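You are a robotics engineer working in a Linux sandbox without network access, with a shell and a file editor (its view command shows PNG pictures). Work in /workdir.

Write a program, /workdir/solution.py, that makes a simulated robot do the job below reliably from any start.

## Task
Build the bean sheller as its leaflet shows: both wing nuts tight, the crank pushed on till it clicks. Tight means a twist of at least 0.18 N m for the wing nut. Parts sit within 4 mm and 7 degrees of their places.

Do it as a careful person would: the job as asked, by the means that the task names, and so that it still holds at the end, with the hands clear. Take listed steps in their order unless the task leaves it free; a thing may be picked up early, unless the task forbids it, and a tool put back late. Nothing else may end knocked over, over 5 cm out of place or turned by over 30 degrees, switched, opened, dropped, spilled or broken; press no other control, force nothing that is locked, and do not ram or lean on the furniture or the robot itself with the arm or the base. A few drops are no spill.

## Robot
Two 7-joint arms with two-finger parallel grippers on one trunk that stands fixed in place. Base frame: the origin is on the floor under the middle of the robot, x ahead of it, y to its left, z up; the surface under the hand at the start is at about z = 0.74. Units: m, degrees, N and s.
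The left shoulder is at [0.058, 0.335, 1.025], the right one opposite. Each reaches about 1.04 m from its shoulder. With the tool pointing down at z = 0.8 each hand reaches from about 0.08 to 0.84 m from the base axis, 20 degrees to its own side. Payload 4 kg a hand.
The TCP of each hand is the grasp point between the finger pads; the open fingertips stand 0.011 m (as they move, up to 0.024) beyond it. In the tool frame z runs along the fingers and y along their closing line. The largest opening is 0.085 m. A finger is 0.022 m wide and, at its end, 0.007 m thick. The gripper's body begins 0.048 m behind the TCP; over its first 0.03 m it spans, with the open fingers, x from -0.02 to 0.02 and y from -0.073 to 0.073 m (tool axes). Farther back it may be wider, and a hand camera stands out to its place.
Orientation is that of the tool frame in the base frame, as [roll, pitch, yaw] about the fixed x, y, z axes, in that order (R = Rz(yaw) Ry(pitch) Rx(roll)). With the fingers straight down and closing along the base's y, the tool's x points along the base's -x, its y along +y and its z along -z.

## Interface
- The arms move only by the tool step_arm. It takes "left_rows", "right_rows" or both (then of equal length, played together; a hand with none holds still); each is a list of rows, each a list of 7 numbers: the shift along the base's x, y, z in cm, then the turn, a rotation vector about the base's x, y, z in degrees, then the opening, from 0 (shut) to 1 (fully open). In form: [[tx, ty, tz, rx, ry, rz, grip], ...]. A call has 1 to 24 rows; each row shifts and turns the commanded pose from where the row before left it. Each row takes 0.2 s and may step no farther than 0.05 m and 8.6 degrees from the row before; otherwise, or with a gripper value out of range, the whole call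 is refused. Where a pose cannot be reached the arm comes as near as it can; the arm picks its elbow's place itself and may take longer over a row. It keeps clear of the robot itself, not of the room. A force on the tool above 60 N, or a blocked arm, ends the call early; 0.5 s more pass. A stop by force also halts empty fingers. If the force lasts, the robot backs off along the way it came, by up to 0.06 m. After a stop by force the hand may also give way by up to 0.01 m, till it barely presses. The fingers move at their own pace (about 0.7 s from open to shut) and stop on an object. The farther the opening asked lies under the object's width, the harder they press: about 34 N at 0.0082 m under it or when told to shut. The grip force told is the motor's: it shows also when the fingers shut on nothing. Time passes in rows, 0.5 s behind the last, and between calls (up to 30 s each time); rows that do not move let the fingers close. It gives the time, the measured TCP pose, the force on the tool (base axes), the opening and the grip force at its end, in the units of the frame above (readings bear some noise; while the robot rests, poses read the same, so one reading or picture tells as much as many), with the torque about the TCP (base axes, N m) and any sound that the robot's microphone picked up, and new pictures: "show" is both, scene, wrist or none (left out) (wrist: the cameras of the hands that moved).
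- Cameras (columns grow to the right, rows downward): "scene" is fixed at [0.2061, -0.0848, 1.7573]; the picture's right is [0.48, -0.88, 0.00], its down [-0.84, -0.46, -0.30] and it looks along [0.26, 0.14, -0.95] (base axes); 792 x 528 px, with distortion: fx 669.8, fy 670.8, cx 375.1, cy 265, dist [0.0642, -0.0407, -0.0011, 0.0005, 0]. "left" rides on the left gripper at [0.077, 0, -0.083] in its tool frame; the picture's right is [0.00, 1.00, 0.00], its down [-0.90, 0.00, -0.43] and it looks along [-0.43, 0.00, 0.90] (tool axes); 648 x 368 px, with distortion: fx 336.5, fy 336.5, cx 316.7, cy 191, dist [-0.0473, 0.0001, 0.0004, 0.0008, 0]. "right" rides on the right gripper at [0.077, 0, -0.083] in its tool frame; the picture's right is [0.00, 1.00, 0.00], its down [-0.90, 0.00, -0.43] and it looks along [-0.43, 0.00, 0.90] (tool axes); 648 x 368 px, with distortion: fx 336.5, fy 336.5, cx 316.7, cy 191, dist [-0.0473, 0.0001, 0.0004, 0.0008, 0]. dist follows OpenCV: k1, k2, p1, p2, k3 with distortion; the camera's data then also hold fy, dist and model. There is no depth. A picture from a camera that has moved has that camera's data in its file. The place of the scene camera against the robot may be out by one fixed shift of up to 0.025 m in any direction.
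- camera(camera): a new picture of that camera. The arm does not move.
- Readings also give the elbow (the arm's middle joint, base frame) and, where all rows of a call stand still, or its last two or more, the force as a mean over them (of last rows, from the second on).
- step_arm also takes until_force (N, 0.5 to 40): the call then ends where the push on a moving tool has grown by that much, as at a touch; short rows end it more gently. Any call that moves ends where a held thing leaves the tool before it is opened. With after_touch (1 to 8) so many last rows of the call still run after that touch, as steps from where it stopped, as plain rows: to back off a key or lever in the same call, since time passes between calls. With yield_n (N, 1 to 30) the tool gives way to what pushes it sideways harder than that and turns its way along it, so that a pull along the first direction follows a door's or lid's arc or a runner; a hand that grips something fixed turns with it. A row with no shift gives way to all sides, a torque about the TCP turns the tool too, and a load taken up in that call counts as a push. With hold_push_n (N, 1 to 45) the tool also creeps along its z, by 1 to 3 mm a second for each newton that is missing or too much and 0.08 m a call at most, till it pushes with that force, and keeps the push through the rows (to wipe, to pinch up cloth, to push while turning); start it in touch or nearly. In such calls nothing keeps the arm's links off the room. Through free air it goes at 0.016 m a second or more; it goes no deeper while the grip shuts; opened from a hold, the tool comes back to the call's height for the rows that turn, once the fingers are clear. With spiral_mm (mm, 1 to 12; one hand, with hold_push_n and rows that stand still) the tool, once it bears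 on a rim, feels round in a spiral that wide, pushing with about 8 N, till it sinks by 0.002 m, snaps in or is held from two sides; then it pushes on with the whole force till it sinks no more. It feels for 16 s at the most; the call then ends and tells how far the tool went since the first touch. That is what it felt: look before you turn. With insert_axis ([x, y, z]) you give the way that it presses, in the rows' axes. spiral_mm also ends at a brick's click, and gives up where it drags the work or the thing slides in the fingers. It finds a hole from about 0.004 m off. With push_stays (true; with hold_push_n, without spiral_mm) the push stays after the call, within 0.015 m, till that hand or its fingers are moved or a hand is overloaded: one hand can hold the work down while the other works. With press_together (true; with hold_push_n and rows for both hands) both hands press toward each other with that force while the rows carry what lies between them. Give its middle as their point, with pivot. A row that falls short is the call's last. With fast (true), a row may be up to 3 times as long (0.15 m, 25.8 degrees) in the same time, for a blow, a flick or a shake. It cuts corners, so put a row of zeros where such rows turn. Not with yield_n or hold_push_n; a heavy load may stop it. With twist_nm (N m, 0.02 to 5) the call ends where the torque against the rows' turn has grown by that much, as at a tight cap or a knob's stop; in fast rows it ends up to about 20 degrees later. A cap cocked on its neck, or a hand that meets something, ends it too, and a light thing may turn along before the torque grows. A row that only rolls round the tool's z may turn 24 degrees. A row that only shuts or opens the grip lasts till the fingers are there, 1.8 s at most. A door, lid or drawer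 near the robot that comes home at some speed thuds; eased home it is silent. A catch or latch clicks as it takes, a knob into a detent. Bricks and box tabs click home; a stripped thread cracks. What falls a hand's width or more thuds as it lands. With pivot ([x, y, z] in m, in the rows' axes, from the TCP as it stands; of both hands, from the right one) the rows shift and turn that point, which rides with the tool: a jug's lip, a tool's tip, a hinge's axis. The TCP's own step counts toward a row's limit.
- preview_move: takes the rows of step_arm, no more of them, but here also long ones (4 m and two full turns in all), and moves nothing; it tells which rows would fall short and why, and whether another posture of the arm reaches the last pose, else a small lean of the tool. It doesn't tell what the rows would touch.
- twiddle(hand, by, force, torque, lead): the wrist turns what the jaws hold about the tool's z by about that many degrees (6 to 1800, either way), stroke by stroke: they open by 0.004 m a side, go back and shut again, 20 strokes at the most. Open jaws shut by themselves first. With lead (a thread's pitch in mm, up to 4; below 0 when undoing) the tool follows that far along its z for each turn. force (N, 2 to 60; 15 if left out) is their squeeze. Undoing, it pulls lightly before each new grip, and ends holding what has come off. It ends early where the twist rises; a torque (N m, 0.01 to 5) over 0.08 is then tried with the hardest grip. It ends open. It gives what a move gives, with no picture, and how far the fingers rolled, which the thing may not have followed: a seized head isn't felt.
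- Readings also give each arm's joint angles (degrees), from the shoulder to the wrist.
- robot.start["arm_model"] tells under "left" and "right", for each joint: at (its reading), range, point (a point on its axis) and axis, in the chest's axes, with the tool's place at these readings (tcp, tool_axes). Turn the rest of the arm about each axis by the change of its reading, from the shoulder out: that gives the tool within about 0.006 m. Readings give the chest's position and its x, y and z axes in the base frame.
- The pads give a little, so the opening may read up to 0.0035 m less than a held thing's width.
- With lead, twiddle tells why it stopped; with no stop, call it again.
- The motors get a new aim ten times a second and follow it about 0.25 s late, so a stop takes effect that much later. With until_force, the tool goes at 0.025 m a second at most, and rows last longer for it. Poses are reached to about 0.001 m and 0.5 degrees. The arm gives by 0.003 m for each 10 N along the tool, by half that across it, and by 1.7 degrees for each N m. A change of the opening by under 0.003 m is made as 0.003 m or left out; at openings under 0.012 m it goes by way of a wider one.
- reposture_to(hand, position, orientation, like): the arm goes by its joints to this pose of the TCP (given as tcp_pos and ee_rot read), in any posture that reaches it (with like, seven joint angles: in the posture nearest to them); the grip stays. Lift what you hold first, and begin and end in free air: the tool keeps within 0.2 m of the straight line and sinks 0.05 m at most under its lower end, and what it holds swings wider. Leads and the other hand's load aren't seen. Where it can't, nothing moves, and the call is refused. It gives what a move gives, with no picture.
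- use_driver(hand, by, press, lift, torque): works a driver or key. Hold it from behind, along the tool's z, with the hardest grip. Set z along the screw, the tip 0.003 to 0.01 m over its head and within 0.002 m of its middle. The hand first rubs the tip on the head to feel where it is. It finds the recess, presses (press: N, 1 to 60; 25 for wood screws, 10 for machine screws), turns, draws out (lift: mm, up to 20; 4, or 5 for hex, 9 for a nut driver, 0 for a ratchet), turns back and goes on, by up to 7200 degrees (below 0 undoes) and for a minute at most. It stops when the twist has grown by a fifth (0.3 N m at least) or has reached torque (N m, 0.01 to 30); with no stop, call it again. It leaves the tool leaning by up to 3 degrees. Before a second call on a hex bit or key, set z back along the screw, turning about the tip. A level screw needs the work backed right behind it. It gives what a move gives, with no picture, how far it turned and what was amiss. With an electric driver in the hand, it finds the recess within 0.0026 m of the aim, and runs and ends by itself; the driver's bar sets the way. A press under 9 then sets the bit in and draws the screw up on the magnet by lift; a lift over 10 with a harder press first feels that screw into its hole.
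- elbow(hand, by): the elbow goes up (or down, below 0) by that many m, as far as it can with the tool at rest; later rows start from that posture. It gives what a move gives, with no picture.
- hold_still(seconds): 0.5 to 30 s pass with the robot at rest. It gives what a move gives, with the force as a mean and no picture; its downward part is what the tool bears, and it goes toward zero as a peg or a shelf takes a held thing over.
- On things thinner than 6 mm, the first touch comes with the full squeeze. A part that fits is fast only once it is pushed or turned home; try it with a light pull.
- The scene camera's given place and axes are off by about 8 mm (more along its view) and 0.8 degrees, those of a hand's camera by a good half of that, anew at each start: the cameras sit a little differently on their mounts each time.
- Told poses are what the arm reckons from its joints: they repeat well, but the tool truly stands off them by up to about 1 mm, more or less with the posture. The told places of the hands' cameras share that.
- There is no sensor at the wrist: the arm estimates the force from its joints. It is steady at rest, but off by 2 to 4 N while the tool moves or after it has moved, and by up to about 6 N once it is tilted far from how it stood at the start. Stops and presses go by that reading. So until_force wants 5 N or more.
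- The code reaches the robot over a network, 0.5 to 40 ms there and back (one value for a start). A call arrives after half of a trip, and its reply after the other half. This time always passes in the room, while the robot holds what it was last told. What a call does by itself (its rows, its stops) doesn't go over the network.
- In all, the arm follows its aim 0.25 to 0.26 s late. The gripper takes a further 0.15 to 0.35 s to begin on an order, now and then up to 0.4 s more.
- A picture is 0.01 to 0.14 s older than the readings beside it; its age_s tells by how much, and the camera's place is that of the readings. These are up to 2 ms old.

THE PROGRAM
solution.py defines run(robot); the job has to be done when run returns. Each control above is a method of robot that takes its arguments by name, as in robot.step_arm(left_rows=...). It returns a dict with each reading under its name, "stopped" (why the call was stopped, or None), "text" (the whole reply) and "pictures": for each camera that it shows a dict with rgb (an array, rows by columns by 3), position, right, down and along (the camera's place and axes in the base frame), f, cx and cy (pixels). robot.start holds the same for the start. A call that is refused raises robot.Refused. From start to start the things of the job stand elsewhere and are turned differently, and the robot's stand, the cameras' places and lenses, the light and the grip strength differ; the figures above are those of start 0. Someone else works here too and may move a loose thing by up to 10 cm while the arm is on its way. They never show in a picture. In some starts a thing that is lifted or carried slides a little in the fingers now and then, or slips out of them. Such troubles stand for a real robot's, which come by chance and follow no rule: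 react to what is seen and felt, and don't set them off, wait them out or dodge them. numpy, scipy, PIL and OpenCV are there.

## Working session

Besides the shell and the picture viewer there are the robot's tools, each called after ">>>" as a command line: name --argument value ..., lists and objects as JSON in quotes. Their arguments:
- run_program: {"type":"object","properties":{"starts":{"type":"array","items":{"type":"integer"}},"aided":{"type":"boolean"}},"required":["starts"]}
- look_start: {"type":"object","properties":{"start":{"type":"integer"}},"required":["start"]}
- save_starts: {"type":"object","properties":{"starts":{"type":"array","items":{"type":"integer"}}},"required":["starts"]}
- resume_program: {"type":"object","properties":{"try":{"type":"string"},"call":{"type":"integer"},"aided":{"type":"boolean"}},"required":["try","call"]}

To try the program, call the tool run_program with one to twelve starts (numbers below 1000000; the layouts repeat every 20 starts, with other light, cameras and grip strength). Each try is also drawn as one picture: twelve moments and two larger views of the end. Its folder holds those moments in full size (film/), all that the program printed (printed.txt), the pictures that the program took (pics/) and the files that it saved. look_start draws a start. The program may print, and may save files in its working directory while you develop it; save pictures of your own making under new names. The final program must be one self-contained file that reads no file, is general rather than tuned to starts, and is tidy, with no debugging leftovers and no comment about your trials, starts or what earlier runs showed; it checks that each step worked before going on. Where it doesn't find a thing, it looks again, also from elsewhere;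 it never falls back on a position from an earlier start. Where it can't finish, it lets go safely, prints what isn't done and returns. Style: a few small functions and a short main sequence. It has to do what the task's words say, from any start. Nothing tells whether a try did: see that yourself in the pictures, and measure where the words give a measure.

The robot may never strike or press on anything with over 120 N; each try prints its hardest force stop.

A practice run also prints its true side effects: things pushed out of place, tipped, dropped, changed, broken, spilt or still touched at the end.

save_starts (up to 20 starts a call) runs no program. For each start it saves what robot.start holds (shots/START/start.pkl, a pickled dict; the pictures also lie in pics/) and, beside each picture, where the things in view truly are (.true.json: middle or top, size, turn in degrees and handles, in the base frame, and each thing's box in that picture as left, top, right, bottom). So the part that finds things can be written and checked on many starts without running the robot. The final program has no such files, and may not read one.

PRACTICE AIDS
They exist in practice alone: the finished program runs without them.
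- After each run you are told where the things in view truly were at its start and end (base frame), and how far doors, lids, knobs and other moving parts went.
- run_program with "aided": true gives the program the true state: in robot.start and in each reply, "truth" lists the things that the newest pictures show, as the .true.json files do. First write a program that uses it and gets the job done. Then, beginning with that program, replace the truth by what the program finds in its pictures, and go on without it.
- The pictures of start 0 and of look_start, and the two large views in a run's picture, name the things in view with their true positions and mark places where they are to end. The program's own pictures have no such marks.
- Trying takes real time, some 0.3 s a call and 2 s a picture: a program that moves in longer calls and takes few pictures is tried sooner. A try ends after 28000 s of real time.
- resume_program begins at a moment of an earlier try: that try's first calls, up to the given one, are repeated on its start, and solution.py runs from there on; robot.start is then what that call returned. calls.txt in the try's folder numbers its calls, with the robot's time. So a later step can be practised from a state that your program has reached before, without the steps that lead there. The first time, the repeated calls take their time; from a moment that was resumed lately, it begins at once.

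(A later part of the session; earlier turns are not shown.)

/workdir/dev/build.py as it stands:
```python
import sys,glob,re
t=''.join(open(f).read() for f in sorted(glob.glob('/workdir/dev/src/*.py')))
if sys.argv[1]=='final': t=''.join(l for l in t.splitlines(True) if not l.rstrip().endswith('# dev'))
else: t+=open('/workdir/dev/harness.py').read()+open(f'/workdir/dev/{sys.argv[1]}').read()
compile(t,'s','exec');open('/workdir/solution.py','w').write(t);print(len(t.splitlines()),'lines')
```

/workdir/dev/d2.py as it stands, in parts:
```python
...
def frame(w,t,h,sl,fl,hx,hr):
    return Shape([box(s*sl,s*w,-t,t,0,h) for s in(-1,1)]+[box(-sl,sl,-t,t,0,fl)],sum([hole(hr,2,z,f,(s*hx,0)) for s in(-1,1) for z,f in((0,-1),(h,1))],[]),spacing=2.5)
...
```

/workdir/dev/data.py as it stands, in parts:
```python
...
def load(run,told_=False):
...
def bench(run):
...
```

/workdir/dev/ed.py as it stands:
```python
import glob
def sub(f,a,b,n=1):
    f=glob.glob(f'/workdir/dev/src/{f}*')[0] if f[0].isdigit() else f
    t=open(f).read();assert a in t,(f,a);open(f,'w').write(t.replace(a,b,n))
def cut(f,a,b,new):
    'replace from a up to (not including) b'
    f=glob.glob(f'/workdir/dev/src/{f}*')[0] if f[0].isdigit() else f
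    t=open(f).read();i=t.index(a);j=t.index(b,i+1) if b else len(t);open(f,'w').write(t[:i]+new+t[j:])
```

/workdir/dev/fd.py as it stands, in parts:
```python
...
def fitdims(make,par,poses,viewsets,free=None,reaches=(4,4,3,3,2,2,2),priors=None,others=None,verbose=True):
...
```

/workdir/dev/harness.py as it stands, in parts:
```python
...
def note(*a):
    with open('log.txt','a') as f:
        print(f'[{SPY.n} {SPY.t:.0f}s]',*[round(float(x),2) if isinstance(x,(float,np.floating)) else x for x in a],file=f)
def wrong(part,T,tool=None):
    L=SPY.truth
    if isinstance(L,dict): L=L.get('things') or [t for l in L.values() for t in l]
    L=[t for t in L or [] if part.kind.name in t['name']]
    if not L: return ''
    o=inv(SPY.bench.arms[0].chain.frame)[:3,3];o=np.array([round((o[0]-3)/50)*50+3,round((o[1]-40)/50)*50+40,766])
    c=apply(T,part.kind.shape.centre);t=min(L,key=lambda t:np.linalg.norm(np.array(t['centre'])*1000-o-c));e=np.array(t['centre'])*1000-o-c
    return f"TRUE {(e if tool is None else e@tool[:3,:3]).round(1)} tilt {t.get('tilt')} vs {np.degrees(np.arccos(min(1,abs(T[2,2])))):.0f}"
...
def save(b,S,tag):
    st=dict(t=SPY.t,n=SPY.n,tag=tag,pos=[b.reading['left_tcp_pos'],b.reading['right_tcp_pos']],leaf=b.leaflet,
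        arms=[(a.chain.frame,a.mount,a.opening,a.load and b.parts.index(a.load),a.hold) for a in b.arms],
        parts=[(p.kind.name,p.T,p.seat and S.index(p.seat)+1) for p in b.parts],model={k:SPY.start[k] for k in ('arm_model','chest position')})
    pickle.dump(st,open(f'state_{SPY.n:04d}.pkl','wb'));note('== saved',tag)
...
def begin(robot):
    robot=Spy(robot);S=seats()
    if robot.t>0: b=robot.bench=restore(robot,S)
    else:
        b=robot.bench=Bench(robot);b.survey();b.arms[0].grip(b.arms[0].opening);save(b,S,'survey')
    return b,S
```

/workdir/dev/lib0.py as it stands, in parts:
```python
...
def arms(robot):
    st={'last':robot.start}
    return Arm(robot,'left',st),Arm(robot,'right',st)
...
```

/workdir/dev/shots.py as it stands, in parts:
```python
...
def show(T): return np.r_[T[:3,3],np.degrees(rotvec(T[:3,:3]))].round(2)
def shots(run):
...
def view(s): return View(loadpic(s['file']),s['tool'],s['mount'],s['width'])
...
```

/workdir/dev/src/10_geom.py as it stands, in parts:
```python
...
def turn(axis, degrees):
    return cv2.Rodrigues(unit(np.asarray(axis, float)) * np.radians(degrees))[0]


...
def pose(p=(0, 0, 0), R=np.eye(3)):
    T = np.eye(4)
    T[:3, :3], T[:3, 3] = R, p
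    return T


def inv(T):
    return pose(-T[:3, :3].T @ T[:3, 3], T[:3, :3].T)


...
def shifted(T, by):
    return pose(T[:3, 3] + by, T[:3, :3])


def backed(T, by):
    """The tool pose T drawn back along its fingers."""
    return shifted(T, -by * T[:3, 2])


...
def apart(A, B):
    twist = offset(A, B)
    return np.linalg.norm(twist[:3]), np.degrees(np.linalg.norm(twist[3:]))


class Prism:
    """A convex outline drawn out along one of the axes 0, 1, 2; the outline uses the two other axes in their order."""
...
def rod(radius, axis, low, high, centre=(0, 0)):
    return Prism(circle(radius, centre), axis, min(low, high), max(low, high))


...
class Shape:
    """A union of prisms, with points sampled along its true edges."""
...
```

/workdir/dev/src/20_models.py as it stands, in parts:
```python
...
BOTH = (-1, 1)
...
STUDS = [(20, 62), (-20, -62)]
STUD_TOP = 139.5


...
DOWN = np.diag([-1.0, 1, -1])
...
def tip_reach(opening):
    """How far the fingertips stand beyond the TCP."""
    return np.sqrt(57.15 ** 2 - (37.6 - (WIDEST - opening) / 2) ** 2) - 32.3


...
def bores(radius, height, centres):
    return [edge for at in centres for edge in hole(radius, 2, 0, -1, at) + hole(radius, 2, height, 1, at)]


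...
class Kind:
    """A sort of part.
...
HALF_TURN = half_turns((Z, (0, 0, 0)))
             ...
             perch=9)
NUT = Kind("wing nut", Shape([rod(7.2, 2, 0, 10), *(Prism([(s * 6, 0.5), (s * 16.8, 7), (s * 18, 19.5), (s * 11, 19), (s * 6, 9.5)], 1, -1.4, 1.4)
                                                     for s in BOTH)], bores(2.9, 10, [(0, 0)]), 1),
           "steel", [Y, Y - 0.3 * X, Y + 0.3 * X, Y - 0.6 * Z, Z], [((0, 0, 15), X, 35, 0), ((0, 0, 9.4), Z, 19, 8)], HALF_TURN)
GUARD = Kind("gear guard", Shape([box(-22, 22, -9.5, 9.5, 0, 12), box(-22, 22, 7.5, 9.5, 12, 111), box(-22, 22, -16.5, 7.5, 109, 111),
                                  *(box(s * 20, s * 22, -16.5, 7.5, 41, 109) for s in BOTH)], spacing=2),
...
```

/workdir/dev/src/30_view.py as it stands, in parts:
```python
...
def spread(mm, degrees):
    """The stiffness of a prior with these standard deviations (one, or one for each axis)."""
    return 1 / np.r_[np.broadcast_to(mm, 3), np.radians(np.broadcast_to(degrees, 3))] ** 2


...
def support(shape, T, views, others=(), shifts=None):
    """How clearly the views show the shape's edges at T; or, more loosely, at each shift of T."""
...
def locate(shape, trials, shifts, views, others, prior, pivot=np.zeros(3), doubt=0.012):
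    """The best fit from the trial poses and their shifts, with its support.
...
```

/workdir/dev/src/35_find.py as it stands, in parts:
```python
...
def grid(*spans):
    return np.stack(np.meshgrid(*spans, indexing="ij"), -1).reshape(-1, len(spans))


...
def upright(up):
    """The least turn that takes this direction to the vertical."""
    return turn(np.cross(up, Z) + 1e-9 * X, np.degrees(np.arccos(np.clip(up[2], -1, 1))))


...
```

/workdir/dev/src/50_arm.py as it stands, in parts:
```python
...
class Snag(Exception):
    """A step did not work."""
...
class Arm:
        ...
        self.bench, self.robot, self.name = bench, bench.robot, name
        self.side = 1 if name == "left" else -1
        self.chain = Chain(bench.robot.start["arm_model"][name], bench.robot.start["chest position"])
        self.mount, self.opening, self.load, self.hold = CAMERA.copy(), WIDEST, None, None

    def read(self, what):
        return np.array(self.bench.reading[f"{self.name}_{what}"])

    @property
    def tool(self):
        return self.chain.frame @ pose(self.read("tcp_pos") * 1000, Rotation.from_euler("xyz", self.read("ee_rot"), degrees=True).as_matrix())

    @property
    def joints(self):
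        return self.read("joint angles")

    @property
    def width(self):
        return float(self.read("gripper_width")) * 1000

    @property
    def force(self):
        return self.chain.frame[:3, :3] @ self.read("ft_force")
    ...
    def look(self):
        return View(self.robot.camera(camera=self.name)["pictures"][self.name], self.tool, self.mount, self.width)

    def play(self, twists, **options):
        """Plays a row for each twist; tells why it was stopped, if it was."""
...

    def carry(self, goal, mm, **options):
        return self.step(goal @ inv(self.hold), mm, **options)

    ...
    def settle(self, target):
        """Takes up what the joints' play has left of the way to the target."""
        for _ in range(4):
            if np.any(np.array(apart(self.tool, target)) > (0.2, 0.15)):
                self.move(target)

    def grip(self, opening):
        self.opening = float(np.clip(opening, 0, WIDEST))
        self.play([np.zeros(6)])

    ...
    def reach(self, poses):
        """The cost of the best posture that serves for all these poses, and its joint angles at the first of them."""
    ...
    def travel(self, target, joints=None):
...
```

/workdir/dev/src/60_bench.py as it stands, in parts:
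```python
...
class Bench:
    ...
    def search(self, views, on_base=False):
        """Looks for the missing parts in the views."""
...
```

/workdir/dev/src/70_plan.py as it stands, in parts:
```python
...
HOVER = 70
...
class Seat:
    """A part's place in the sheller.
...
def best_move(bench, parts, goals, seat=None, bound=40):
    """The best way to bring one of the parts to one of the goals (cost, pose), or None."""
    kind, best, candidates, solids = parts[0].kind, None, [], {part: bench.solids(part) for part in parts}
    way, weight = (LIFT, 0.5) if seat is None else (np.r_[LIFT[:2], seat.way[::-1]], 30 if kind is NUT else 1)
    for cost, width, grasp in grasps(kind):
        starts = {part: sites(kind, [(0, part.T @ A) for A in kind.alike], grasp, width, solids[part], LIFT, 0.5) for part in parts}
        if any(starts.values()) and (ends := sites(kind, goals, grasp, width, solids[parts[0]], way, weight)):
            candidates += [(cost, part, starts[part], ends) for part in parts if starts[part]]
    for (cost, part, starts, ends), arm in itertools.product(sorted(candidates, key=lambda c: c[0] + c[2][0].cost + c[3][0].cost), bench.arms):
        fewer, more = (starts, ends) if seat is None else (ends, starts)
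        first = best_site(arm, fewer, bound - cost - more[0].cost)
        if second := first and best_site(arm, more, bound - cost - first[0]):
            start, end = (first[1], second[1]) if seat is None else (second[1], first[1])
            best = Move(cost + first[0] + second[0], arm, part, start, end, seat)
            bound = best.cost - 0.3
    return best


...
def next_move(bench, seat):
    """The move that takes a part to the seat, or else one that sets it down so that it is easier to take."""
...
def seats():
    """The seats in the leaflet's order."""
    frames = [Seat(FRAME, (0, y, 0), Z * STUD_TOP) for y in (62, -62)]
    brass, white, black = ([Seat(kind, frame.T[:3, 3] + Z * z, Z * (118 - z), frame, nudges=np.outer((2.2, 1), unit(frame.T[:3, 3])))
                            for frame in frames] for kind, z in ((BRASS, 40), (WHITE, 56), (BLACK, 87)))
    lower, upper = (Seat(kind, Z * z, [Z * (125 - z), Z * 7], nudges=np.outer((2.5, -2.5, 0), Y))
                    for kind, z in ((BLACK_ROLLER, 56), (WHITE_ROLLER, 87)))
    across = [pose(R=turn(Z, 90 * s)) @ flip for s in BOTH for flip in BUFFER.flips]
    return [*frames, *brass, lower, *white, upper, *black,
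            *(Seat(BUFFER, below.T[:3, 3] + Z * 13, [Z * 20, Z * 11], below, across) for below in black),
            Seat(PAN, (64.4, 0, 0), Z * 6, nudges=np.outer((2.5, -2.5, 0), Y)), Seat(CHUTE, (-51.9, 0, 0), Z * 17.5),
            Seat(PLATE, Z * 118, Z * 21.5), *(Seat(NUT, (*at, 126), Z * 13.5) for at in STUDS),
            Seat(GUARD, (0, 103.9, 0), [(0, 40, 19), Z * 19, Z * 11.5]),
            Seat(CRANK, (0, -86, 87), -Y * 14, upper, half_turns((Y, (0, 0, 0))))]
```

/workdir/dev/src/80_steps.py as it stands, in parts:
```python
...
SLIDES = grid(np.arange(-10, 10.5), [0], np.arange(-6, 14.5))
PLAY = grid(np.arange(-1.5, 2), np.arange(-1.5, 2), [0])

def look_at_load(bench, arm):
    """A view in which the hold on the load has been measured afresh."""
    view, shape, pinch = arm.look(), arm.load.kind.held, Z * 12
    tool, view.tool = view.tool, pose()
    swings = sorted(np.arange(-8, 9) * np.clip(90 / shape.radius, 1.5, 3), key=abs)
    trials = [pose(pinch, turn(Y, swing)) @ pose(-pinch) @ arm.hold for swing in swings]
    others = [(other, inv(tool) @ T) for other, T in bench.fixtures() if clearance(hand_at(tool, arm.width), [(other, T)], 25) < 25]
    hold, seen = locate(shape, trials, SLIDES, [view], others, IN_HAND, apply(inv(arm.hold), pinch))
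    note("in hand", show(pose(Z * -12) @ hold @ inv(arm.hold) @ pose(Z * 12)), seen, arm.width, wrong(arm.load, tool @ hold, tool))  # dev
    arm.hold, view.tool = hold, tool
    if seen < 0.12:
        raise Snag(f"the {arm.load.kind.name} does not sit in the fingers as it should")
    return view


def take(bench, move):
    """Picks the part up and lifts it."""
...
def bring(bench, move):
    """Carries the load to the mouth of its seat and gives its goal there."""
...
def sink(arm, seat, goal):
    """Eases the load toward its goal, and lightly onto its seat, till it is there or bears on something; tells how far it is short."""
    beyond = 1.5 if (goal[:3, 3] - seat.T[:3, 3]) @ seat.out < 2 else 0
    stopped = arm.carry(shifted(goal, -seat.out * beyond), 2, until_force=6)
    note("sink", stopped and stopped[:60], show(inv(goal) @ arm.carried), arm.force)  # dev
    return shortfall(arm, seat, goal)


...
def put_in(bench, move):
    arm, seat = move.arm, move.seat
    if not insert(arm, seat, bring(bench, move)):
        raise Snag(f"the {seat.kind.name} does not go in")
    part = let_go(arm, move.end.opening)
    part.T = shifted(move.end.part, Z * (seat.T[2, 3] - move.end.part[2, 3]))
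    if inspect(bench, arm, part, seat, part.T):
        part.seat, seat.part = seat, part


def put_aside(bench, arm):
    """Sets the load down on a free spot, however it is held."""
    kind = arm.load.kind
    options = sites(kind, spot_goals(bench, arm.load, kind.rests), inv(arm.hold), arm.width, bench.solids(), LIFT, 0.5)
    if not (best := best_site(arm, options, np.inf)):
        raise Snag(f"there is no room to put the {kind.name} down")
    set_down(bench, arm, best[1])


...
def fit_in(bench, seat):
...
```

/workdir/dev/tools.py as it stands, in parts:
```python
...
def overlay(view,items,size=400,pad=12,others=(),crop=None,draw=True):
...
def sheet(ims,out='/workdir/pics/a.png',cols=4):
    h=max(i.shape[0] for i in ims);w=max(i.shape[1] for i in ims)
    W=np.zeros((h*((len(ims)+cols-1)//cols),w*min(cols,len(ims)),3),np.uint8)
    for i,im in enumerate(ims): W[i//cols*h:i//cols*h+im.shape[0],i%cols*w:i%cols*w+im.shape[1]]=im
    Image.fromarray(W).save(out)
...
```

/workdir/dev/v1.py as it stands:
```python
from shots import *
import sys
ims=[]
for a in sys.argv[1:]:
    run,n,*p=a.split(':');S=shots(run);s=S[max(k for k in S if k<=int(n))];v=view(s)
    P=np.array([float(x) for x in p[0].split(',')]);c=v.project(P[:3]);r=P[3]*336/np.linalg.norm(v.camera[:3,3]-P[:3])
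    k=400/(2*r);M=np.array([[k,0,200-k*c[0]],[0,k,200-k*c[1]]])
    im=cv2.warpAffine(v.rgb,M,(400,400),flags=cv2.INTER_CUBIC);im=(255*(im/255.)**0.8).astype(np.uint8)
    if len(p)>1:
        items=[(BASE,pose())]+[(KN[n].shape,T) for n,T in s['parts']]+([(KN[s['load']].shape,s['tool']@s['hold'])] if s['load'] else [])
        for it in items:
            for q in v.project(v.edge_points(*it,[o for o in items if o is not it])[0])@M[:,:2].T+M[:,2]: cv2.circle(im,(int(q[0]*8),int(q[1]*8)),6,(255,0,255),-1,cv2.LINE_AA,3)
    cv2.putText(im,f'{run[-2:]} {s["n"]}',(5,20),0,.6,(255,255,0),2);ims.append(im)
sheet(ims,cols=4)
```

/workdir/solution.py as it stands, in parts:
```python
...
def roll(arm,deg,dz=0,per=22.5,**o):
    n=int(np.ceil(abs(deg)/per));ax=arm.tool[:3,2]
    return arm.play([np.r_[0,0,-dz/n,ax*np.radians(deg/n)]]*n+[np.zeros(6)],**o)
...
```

```bash
cd /workdir; cat runs/016_start36/log.txt | cut -d' ' -f4-; cat runs/016_start36/texts.txt | sed 's/left joints allow a turn about the tool.s z of//' | cut -c1-300 | tail -3
```

```text
/workdir/runs/015_start36/state_0756.pkl
None 2.9 -0.09 4.0 39.0 [] False
None 5.7 -0.11 4.0 39.3 [] False
None 8.9 -0.04 4.0 39.0 [] False
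None 11.8 0.02 4.0 39.8 [] False
None 14.7 0.11 4.0 39.4 [] False
None 17.6 0.19 4.0 39.2 [] False
None 20.6 0.14 4.0 39.0 [] False
None 23.5 0.13 4.0 39.4 [] False
None 26.5 0.22 4.0 39.0 [] False
None 29.4 0.31 4.0 39.5 [] False
None 32.3 0.22 4.0 39.0 [] False
None 35.2 0.29 4.3 39.6 [] False
None 38.4 0.36 4.3 39.3 [] False
None 41.2 0.39 4.3 39.5 [] False
None 44.1 0.38 4.3 38.8 [] False
None 47.2 0.5 4.3 39.5 [] False
None 49.9 0.34 4.3 39.2 [] False
None 53.0 0.46 4.3 39.5 [] False
None 55.8 0.7 4.3 40.0 [] False
None 58.7 0.6 4.3 39.3 [] False
None 61.7 0.64 4.3 39.2 [] False
None 64.4 0.66 4.7 39.7 [] False
None 67.7 0.8 5.0 40.3 [] False
None 70.6 0.85 5.8 40.6 [] False
None 73.4 0.81 6.1 40.9 [] False
None 76.4 0.81 6.5 41.3 [] False
None 79.4 0.96 6.8 42.3 [] False
None 82.5 1.05 7.2 42.8 [] False
None 85.5 0.96 7.9 42.9 [] False
None 88.3 0.81 8.6 42.7 [] False
None 91.5 0.77 9.4 42.4 [] False
None 94.3 0.77 10.1 43.1 [] False
None 97.5 0.86 10.4 42.1 [] False
None 100.4 0.85 10.8 42.2 [] False
None 103.4 0.82 11.5 43.1 [] False
None 106.3 0.87 11.9 42.8 [] False
None 109.3 0.83 12.2 43.0 [] False
None 111.9 1.1 13.0 42.8 [] False
None 115.0 1.22 13.7 43.1 [] False
None 117.9 1.02 14.0 42.5 [] False
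None 120.7 1.19 14.4 43.0 [] False
None 124.1 1.27 14.8 42.2 [] False
None 127.1 1.27 15.1 43.1 [] False
None 129.7 1.02 15.5 42.7 [] False
None 132.8 1.1 15.8 43.1 [] False
800 step_arm left {} | : [120.0, -310.0] [0.573, 0.1524, 0.9304] [1.5, 2.6, -0.9] [-0.13, -0.07, 1.02] 0.0155 42.7
801 step_arm left {} | : [120.0, -320.0] [0.5729, 0.1525, 0.9304] [3.7, 0.7, -0.2] [-0.34, -0.11, 1.1] 0.0158 43.1
802 step_arm left {} | : [120.0, -320.0] [0.5725, 0.1513, 0.9304] [0.6, -0.2, 0.0] [0.08, 0.07, -0.21] 0.0457 0.0
```

```bash
cd /workdir/dev; cat fd.py; python3 - <<'EOF'
import json,glob
for n in range(20):
    seen=set()
    for f in glob.glob(f'/workdir/shots/{n}/pics/*.true.json'):
        t=json.load(open(f))
        for x in (t if isinstance(t,list) else t.get('things',t)):
            if 'nut' in x['name'] and str(x['centre']) not in seen:
                seen.add(str(x['centre']));print(n,x['centre'],x['size'],x['yaw'],x['tilt'],x['foot_top_z'])
EOF
python3 v1.py 014_start36:673:20,62,142,25 014_start36:673:20,62,142,25:m 014_start36:681:20,62,142,25 014_start36:683:20,62,142,25
```

```text
from data import *
from scipy.spatial import cKDTree
def fitdims(make,par,poses,viewsets,free=None,reaches=(4,4,3,3,2,2,2),priors=None,others=None,verbose=True):
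    par=dict(par);names=list(free if free is not None else par);poses=list(poses);p0=dict(par);anch=list(poses)
    n=len(names);N=n+6*len(poses)
    for reach in reaches:
        S=make(**par);D=[make(**{**par,k:par[k]+0.01}) for k in names]
        H=np.zeros((N,N));g=np.zeros(N);sh=[]
        for i,k in enumerate(names): H[i,i]+=1/4;g[i]+=(p0[k]-par[k])/4
        def allrows(s,ref):
            out=[]
            for e,e0 in zip([e for p in s.pieces for e in p.edges()]+list(s.marks),[e for p in ref.pieces for e in p.edges()]+list(ref.marks)):
                c=max(1,round(np.linalg.norm(e0[1]-e0[0])/ref.spacing));t=(np.arange(c)[:,None]+.5)/c
                out.append(e[0]+(e[1]-e[0])*t)
            return np.concatenate(out)
        A=allrows(S,S);dA=np.array([(allrows(d,S)-A)/0.01 for d in D]).reshape(n,len(A),3)
        tree=cKDTree(A)
        for j,(T,views) in enumerate(zip(poses,viewsets)):
            pr=spread(30,60) if priors is None else priors[j]
            s=slice(n+6*j,n+6*j+6);H[s,s]+=np.diag(pr);g[s]+=pr*offset(T,anch[j]);cols=np.r_[np.arange(n),np.arange(n+6*j,n+6*j+6)]
            for v in views:
                pts,gr,off,w=edge_terms(v,*v.edge_points(S,T,others[j] if others else ()),reach)
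                if not len(pts): continue
                idx=tree.query(apply(inv(T),pts))[1]
                J=np.c_[np.einsum('knj,nj->nk',dA[:,idx]@T[:3,:3].T,gr),twist_rows(pts,gr,T[:3,3])]
                H[np.ix_(cols,cols)]+=J.T*w@J;g[cols]+=J.T@(w*off);sh+=list(w)
        x=np.linalg.solve(H,g)
        for i,k in enumerate(names): par[k]+=x[i]
        poses=[twisted(T,x[n+6*j:n+6*j+6]) for j,T in enumerate(poses)]
    if verbose: print('share %.2f'%np.mean(sh),{k:round(float(par[k]),2) for k in names})
    return par,poses
6 [0.466, -0.286, 0.759] [0.036, 0.015, 0.02] -5.0 90 [0.752, 0.767]
```

View /workdir/pics/a.png

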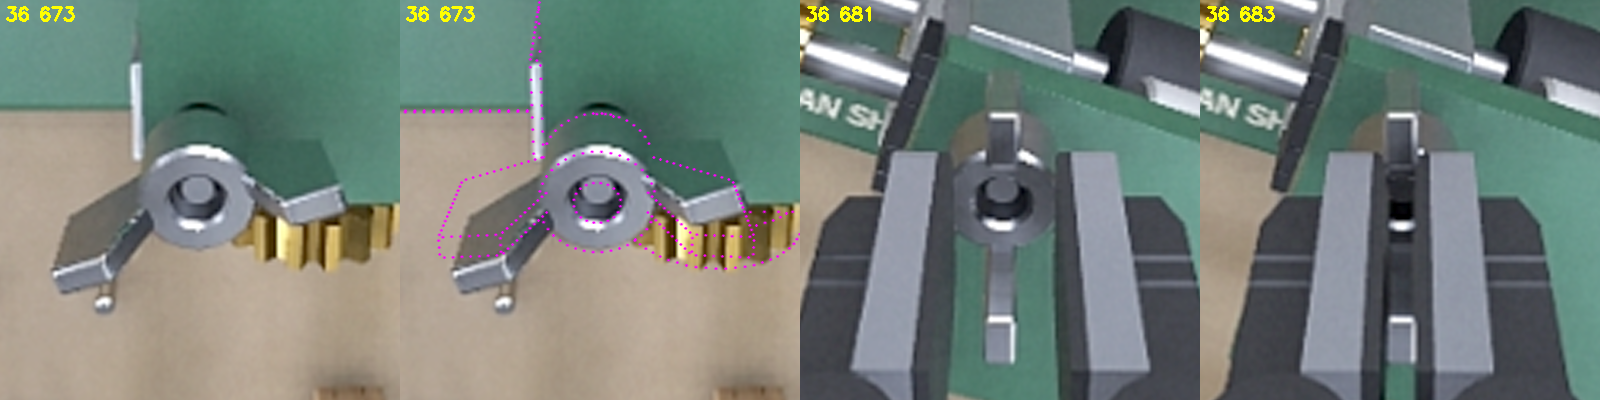

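```bash
cd /workdir/dev; cat > n1.py <<'EOF'
from shots import *
from scipy.spatial import cKDTree
t=open('fd.py').read().split('\n',2)[2];exec(t)
def make(r,h,z0,x1,z1,x2,z2,x3,z3,z4,t,b):
    return Shape([rod(r,2,0,h),*(Prism([(s*6,z0),(s*x1,z1),(s*x2,z2),(s*x3,z3),(s*6,z4)],1,-t,t) for s in BOTH)],bores(b,h,[(0,0)]),1)
par=dict(r=7.2,h=10,z0=.5,x1=16.8,z1=7,x2=18,z2=19.5,x3=11,z3=19,z4=9.5,t=1.4,b=3.2)
A=shots('013_start36');B=shots('014_start36');C=shots('015_start36')
sets=[];poses=[]
def add(vs,T):
    best=locate(NUT.shape,[T@pose(R=turn(Z,a)) for a in range(-30,31,6)],grid(*[np.arange(-2,3)]*3),vs,[],spread(3,10),doubt=0);print(show(best[0]),best[1])
    sets.append(vs);poses.append(best[0])
nut=lambda s,p:min((T for n,T in s['parts'] if n=='wing nut'),key=lambda T:np.linalg.norm(T[:3,3]-p))
add([view(A[581]),view(A[596]),view(A[624])],nut(A[581],(-111,-378,0)))
add([view(A[643]),view(A[648])],nut(A[648],(-160,0,0)))
for n in (633,657,661,668): add([view(A[n])],A[n]['tool']@A[n]['hold'])
add([view(B[673]),view(B[681])],nut(B[681],(20,62,130)))
for n,dz in ((687,.5),(711,2.5),(747,5.5)): add([view(C[n])],shifted(nut(C[n],(20,62,130)),-Z*dz))
par,poses=fitdims(make,par,poses,sets,priors=[spread(2,5)]*len(sets))
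S=make(**par);print([round(support(S,T,v),2) for T,v in zip(poses,sets)]);[print(show(T)) for T in poses]
sheet([overlay(v[0],[(S,T)]) for T,v in zip(poses,sets)][:8])
EOF
python3 n1.py
```

```text
[ -98.74 -400.12   -6.94    7.58 -110.89 -102.1 ] 0.3101146
[-159.88    0.94  -14.33    0.28    0.76  108.33] 0.34042
[ -99.24 -401.48   16.59    9.1  -107.23 -100.73] 0.3118531
[-159.77    0.29   11.51   -0.61    0.14  108.48] 0.36783072
[ 19.07  62.16 159.37  -0.7    1.85  18.09] 0.36529586
[ 19.46  62.31 142.74  -2.22   1.25  19.39] 0.35402334
[ 20.48  61.82 132.33   0.21  -0.1   20.04] 0.34643027
[ 20.23  61.97 132.67   0.36   1.14  19.71] 0.36534414
[ 19.75  61.97 131.07   0.07   1.93  19.74] 0.37202176
[ 19.77  62.   128.42  -0.04   2.08  19.38] 0.36337462
share 0.54 {'r': 7.42, 'h': 9.53, 'z0': 1.0, 'x1': 16.82, 'z1': 7.19, 'x2': 17.58, 'z2': 19.16, 'x3': 11.03, 'z3': 19.26, 'z4': 9.23, 't': 1.56, 'b': 3.42}
[np.float32(0.31), np.float32(0.35), np.float32(0.34), np.float32(0.39), np.float32(0.4), np.float32(0.39), np.float32(0.38), np.float32(0.4), np.float32(0.39), np.float32(0.4)]
[ -99.03 -399.25   -6.77    8.45 -110.1  -102.07]
[-159.88    1.01  -14.15    0.4     0.65  107.89]
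[ -99.17 -402.     16.59    9.49 -107.93 -101.01]
[-159.84    0.47   11.35   -0.3    -1.15  107.73]
[ 19.36  62.14 159.35  -2.01   0.17  17.63]
[ 19.5   62.29 142.9   -2.28   0.45  18.09]
[ 20.34  61.7  132.41  -0.5    0.34  20.06]
[ 20.4   62.06 132.56   0.43   0.34  19.81]
[ 20.18  62.07 130.8    0.31   0.96  19.81]
[ 20.25  62.17 128.02   0.35   0.99  18.92]
```

View /workdir/pics/a.png

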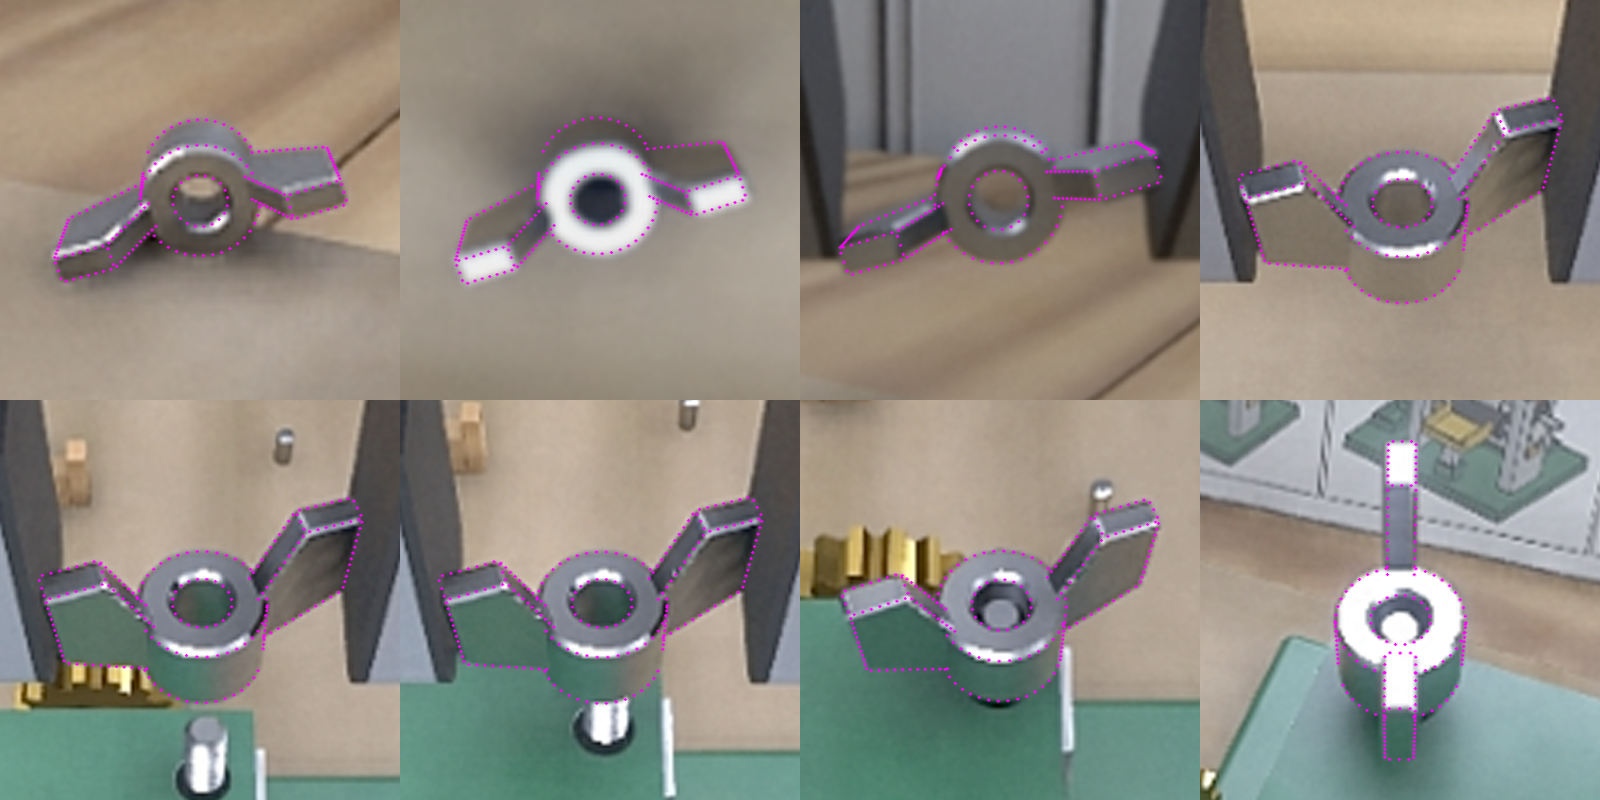

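```bash
cd /workdir/dev; python3 - <<'EOF'
from ed import *
cut('20','NUT = Kind(','GUARD = Kind(','''WING = [(6, 1), (16.8, 7.2), (17.6, 19.2), (11, 19.2), (6, 9.2)]
NUT = Kind("wing nut", Shape([rod(7.4, 2, 0, 9.6), *(Prism(np.multiply(WING, (s, 1)), 1, -1.6, 1.6) for s in BOTH)], bores(3.4, 9.6, [(0, 0)]), 1),
           "steel", [Y, Y - 0.3 * X, Y + 0.3 * X, Y - 0.6 * Z, Z],
           [*(((0, 0, 15), turn(Z, a) @ X, 35.3, abs(a) / 9) for a in (0, 16, -16)), ((0, 0, 9.4), Z, 19, 8)], HALF_TURN, fall=3)
''')
sub('20','STUD_TOP = 139.5\n','STUD_TOP, THREAD_TOP, PLATE_TOP = 139.5, 132.5, 126\n')
sub('70','*(Seat(NUT, (*at, 126), Z * 13.5) for at in STUDS)','*(Seat(NUT, (*at, THREAD_TOP), Z * 7, turns=[pose(R=turn(Z, a)) for a in range(0, 360, 45)]) for at in STUDS)')
sub('70',"30 if kind is NUT else 1)","1)")
sub('50','''    def carry(self''','''    def roll(self, degrees, rate, sink=0, **options):
        """Turns the tool about its own axis by at most rate degrees a row; tells why it was stopped, if it was."""
        count, axis = int(np.ceil(abs(degrees) / rate)), self.tool[:3, 2]
        return self.play([np.r_[axis * sink, axis * np.radians(degrees)] / count] * count + [np.zeros(6)], **options)

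    def carry(self''')
sub('50','''    @property
    def carried''','''    @property
    def twist(self):
        """The torque against a turn about the tool's axis, in N m."""
        return -self.tool[:3, 2] @ self.chain.frame[:3, :3] @ self.read("wrist_torque")

    @property
    def carried''')
sub('80','''def put_aside''','''def comes_tight(arm):
    """Whether the twist on the nut holds up as it is turned on by small steps."""
    twists = []
    while len(twists) < 8:
        arm.roll(3, 3)
        twists.append(arm.twist)
        note("twist", arm.twist, arm.width)  # dev
        if len(twists) > 1 and min(twists[-2:]) > TIGHT:
            return True
    return False


def screw_down(bench, nut):
    """Turns the nut down its stud by half turns of the wings until it is tight."""
    tools = [nut.T @ pose(Z * (11.2 + tip_reach(3)), turn(Z, a) @ DOWN) for a in (0, 180)]
    options = [(arm, tool, *arm.reach([backed(tool @ pose(R=turn(Z, 90)), 30)])) for arm in bench.arms for tool in tools]
    arm, tool, _, joints = min(options, key=lambda o: o[2] + (abs(o[3][6]) / 30 if o[3] is not None else 0))
    arm.grip(46)
    arm.travel(backed(tool @ pose(R=turn(Z, 90)), 30), joints)
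    arm.roll(-90, 22.5)
    for _ in range(24):
        arm.move(tool, 5)
        arm.settle(tool)
        arm.grip(0)
        if not 2 < arm.width < 7:
            raise Snag("the wings are not between the fingers")
        turned = 0
        while turned < 175 and arm.roll(180 - turned, 10, PITCH / 2 * (1 - turned / 180), twist_nm=TIGHT):
            tight, turned = comes_tight(arm), apart(tool, arm.tool)[1]
            note("stopped", tight, turned, show(arm.tool), wrong(nut, nut.T))  # dev
            if tight:
                nut.T = pose(np.r_[nut.T[:2, 3], PLATE_TOP], arm.tool[:3, :3] @ DOWN)
                arm.grip(20)
                return arm.move(backed(arm.tool, HOVER))
        arm.grip(46)
        arm.roll(-180, 22.5)
        tool = backed(tool, -PITCH / 2 * (tool[2, 3] - tip_reach(3) > PLATE_TOP + 11.2))
    raise Snag("the wing nut does not come tight")


def put_aside''')
sub('80','PLAY = grid','PITCH, TIGHT = 1, 0.42\nPLAY = grid')
sub('80','''    others = [(other, inv(tool) @ T)''','''    trials += [arm.hold @ pose(R=turn(Z, a)) for a in range(-24, 25, 6) if arm.load.kind is NUT]
    others = [(other, inv(tool) @ T)''')
sub('80','''    part.T = shifted(move.end.part, Z * (seat.T[2, 3] - move.end.part[2, 3]))
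''','''    R = upright(part.T[:3, 2]) @ part.T[:3, :3] if seat.kind is NUT else move.end.part[:3, :3]
    part.T = pose(move.end.part[:3, 3] + Z * (seat.T[2, 3] - move.end.part[2, 3]), R)
''')
EOF
cat > e7.py <<'EOF'
def run(robot):
    b,S=begin(robot)
    try:
        for i,seat in enumerate(S[:18]):
            if seat.part: continue
            fit_in(b,seat)
            if seat.kind is NUT: screw_down(b,seat.part)
            b.arms[0].grip(b.arms[0].opening);save(b,S,f'{i} {seat.kind.name}')
        seat=S[18]
        move = next_move(b, seat)
        note("move", seat.kind.name, move.arm.name, round(move.cost, 1), show(move.start.tool), show(move.end.tool), bool(move.seat))
        take(b,move);arm=move.arm
        goal=bring(b,move);arm.look();arm.grip(arm.opening);save(b,S,'crank before shaft')
        sink(arm,seat,goal);arm.look()
    except Snag as e: print('snag',e);note('SNAG',e)
    print('cpu',time.process_time())
EOF
python3 build.py e7.py
```

```text
1633 lines
```

>>> resume_program --try "012_start36" --call 578 --aided true

```text
start 36: the program ran to its end; ended at 1774 s after 113 calls; force stops 0; side effects: none; picture: runs/017_start36/film.png
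truly, at the start (base frame, m): side frame middle [0.623, 0.28, 0.811], turned -90.0 degrees; brass bearing middle [0.613, -0.038, 0.76], turned -45.0 degrees; white bearing middle [0.7, -0.144, 0.755], turned -42.0 degrees; black bearing middle [0.702, -0.271, 0.752], turned -107.0 degrees; red buffer middle [0.621, -0.251, 0.76], turned -58.0 degrees; side frame middle [0.623, 0.34, 0.811], turned -90.0 degrees; brass bearing middle [0.695, -0.205, 0.748], turned 0.0 degrees; white bearing middle [0.634, -0.106, 0.767], turned -91.0 degrees; black bearing middle [0.587, -0.205, 0.764], turned -26.0 degrees; red buffer middle [0.576, -0.275, 0.76], turned -90.0 degrees; black roller middle [0.527, 0.397, 0.772], turned 0.0 degrees; white roller middle [0.457, 0.386, 0.772], turned 0.0 degrees; feed chute middle [0.626, 0.437, 0.786], turned 11.0 degrees; gear guard middle [0.706, 0.387, 0.795], turned 13.0 degrees; top plate middle [0.383, 0.385, 0.765], turned -90.0 degrees; pod pan middle [0.379, 0.185, 0.765], turned 10.0 degrees
truly, at the end (base frame, m): side frame middle [0.554, 0.027, 0.825], turned 90.0 degrees; brass bearing middle [0.553, 0.153, 0.814], turned -90.0 degrees; side frame middle [0.553, 0.153, 0.825], turned 90.0 degrees; brass bearing middle [0.554, 0.027, 0.814], turned -90.0 degrees; white bearing middle [0.554, 0.153, 0.837], turned -90.0 degrees; black bearing middle [0.554, 0.152, 0.865], turned 90.0 degrees; red buffer middle [0.553, 0.153, 0.875], turned 145.0 degrees; black roller middle [0.553, 0.104, 0.822], turned 0.0 degrees; white roller middle [0.554, 0.092, 0.853], turned 0.0 degrees; feed chute middle [0.505, 0.089, 0.8], turned -90.0 degrees; gear guard middle [0.706, 0.387, 0.795], turned 13.0 degrees; top plate middle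 [0.553, 0.089, 0.888], turned 90.0 degrees; pod pan middle [0.618, 0.091, 0.779], turned 90.0 degrees; wing nut middle [0.389, -0.056, 0.759], turned -16.0 degrees; wing nut middle [0.45, -0.301, 0.759], turned -155.0 degrees; sheller crank middle [0.408, -0.125, 0.762], turned -180.0 degrees
snag the wing nut could not be fitted
cpu 425.716438756
```

```bash
cd /workdir; cat runs/017_start36/log.txt | cut -c1-220; cat runs/017_start36/texts.txt | sed 's/[a-z]* joints allow a turn about the tool.s z of//' | cut -c1-300 | tail -4
```

```text
[578 1149s] restored /workdir/runs/012_start36/state_0578.pkl
[578 1149s] move wing nut right 15.7 [-111.73 -378.22    9.34  124.92  -78.46   51.94] [  20.     45.09  158.04 -100.84  100.84   41.77] True
[582 1186s] before grasp [ 0.69  0.52 -0.03  0.39 -2.37  2.4 ] 0.04 TRUE [1.6 1.3 0.6] tilt 90 vs 90
[582 1186s] SNAG the wing nut is not where it was
[593 1236s] move wing nut right 15.5 [-111.73 -378.22    9.34   73.77  117.45  -30.73] [  3.09  62.   158.04 166.3   -0.    68.88] True
[596 1271s] before grasp [1.65 1.19 0.01 5.98 4.14 4.22] 0.07 TRUE [1.1 1.  0.5] tilt 90 vs 90
[596 1271s] SNAG the wing nut is not where it was
[607 1312s] move wing nut right 15.5 [-111.73 -378.22    9.34   73.77  117.45  -30.73] [  3.09  62.   158.04 166.3   -0.    68.88] True
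[610 1348s] before grasp [ 1.93  1.58 -0.03  6.15  4.11  4.37] 0.09 TRUE [0.9 0.6 0.6] tilt 90 vs 90
[610 1348s] SNAG the wing nut is not where it was
[621 1389s] move wing nut right 15.5 [-111.73 -378.22    9.34   73.77  117.45  -30.73] [  3.09  62.   158.04 166.3   -0.    68.88] True
[624 1425s] before grasp [1.1  0.78 0.   3.9  2.73 2.75] 0.04 TRUE [1.4 1.2 0.5] tilt 90 vs 90
[624 1425s] SNAG the wing nut is not where it was
[635 1466s] move wing nut right 15.5 [-111.73 -378.22    9.34   73.77  117.45  -30.73] [  3.09  62.   158.04 166.3   -0.    68.88] True
[638 1502s] before grasp [ 1.6   0.96 -0.03  4.51  3.1   3.19] 0.07 TRUE [1.  1.1 0.6] tilt 90 vs 90
[638 1502s] SNAG the wing nut is not where it was
[649 1544s] move wing nut right 15.5 [-111.73 -378.22    9.34   73.77  117.45  -30.73] [  3.09  62.   158.04 166.3   -0.    68.88] True
[652 1579s] before grasp [1.8  1.13 0.01 6.15 4.27 4.36] 0.07 TRUE [1.  1.1 0.5] tilt 90 vs 90
[652 1579s] SNAG the wing nut is not where it was
[663 1620s] move wing nut right 15.5 [-111.73 -378.22    9.34   73.77  117.45  -30.73] [  3.09  62.   158.04 166.3   -0.    68.88] True
[666 1656s] before grasp [1.7  1.18 0.01 5.5  3.78 3.85] 0.06 TRUE [1.  1.  0.5] tilt 90 vs 90
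[666 1656s] SNAG the wing nut is not where it was
[677 1697s] move wing nut right 15.5 [-111.73 -378.22    9.34   73.77  117.45  -30.73] [  3.09  62.   158.04 166.3   -0.    68.88] True
[680 1733s] before grasp [1.97 1.13 0.   5.43 3.75 3.84] 0.08 TRUE [0.7 1.  0.5] tilt 90 vs 90
[680 1733s] SNAG the wing nut is not where it was
[691 1774s] SNAG the wing nut could not be fitted
688 reposture_to right {} |  [0.3873, -0.2574, 0.9644] [1.9, 0.2, 0.8] [-0.17, 0.27, 0.02] 0.0853 0.1
689 camera right {} | taken None None None None None
690 reposture_to right {} |  [0.387, -0.1971, 0.964] [1.2, 1.1, 1.1] [-0.31, 0.32, 0.04] 0.0853 0.1
691 camera right {} | taken None None None None None
```

```bash
cd /workdir; python3 - <<'EOF'
import glob,re,collections
D=collections.defaultdict(list)
for f in sorted(glob.glob('runs/01[12]_*/log.txt')):
    for l in open(f):
        m=re.search(r'\] move (.*?) (left|right)',l)
        if m: k=m.group(1)
        m=re.search(r'before grasp \[.*?\] (\S+)',l)
        if m: D[k].append(float(m.group(1)))
for k,v in D.items(): print(k,sorted(v))
EOF
grep -A12 "move feed chute" runs/012_start22/log.txt | cut -c1-200; cat dev/f1.py | head -40
```

```text
side frame [0.28, 0.28, 0.29, 0.31, 0.32, 0.33, 0.33, 0.34, 0.35, 0.36, 0.36, 0.36, 0.36, 0.36, 0.37, 0.37, 0.37, 0.39, 0.39, 0.39, 0.4, 0.4, 0.41, 0.42, 0.42, 0.43, 0.46]
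brass bearing [0.23, 0.27, 0.28, 0.28, 0.29, 0.3, 0.31, 0.32, 0.33, 0.33, 0.33, 0.33, 0.33, 0.33, 0.34, 0.34, 0.34, 0.34, 0.34, 0.34, 0.35, 0.35, 0.35, 0.35, 0.35, 0.35, 0.39, 0.4]
black roller [0.27, 0.27, 0.29, 0.3, 0.31, 0.31, 0.32, 0.33, 0.33, 0.33, 0.35, 0.35]
white bearing [0.33, 0.35, 0.36, 0.36, 0.39, 0.4, 0.41, 0.41, 0.41, 0.41, 0.41, 0.42, 0.42, 0.42, 0.42, 0.42, 0.42, 0.42, 0.43, 0.43, 0.43, 0.43, 0.44, 0.45, 0.45]
white roller [0.3, 0.31, 0.32, 0.33, 0.33, 0.33, 0.34, 0.34, 0.35, 0.36]
black bearing [0.26, 0.28, 0.3, 0.31, 0.31, 0.33, 0.33, 0.33, 0.33, 0.33, 0.34, 0.34, 0.35, 0.38, 0.38, 0.41]
red buffer [0.41, 0.47, 0.47, 0.47, 0.49, 0.49, 0.49, 0.49, 0.5, 0.5, 0.5, 0.5, 0.5, 0.5, 0.51, 0.51, 0.52, 0.52, 0.53]
pod pan [0.21, 0.21, 0.23, 0.24, 0.24, 0.25, 0.26, 0.28, 0.28]
feed chute [0.27, 0.33, 0.36, 0.36, 0.36, 0.37, 0.38, 0.4, 0.4]
top plate [0.56, 0.56, 0.57, 0.57, 0.57, 0.58, 0.58, 0.58]
[517 1083s] move feed chute left 0.8 [ 77.9  395.31  54.14   0.56 179.71  -1.03] [-51.9    0.    67.97 180.     0.     0.  ] True
[521 1087s] before grasp [-0.01  0.85 -0.69  0.15  0.05 -0.15] 0.27 TRUE [ 0.1 -0.8  0. ] tilt 0 vs 1
[528 1097s] gripped 55.9 35.7 [0.5 0.5 0.4] [-0.35  0.07 -0.07  0.18  0.2   0.4 ]
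[530 1099s] in hand [-1.62 -0.17  0.7  -0.6  -3.84 -0.19] 0.39 55.9 TRUE [ 3.3 -0.6 -1.2] tilt 0 vs 4
[534 1110s] in hand [ 0.21  0.06 -0.49  0.2   0.95  0.21] 0.32 55.9 TRUE [ 2.3  1.  -1.6] tilt 4 vs 1
[534 1110s] base seen [ 0.16  0.52 -0.31  0.09 -0.04 -0.05] 0.39
[541 1118s] sink stopped in row 5 (left hand): the force on the tool changed  [-0.03  0.2  17.04 -0.04  0.02 -0.06] [ 0.2 -0.4  1.8]
[543 1135s] spiral [ 0.05  0.28 16.84  0.36 -0.47  0.86] [1.3  2.39 9.3 ]
[544 1136s] sink stopped in row 4 (left hand): the force on the tool changed  [-1.88  0.18 16.64  0.16 -0.48 -0.05] [0.4 0.7 1.9]
[546 1154s] spiral [-0.83  0.09 16.64  0.15 -0.18 -0.45] [-0.   1.9  8.3]
[547 1155s] sink stopped in row 4 (left hand): the force on the tool changed  [-0.35 -0.04 16.74  0.35 -0.38 -0.34] [0.1 1.5 0.7]
[549 1167s] spiral [ 8.38  6.45 -2.04 -2.33 -3.18  0.16] [ 0.5 -0.   2.5]
[550 1168s] sink stopped in row 4 (left hand): the force on the tool changed  [-1.42  1.26 -1.74 -0.84 -1.58 -0.01] [ 0.2 -0.9 -0.5]
from data import *
def one(run):
    V,T=bench(run);views=V['left']+V['right'];t0=time.time()
    P2,share=find_leaflet(views)
    print(run[-7:],P2[:3,3],np.degrees(rotvec(P2[:3,:3])),round(share,2),round(time.time()-t0,1),flush=True);return P2
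if __name__=='__main__':
    from multiprocessing import Pool
    cv2.setNumThreads(1)
    for run in RUNS: bench(run)
    with Pool(2) as p: res=dict(zip(RUNS,p.map(one,RUNS)))
    pickle.dump(res,open('leaf.pkl','wb'))
```

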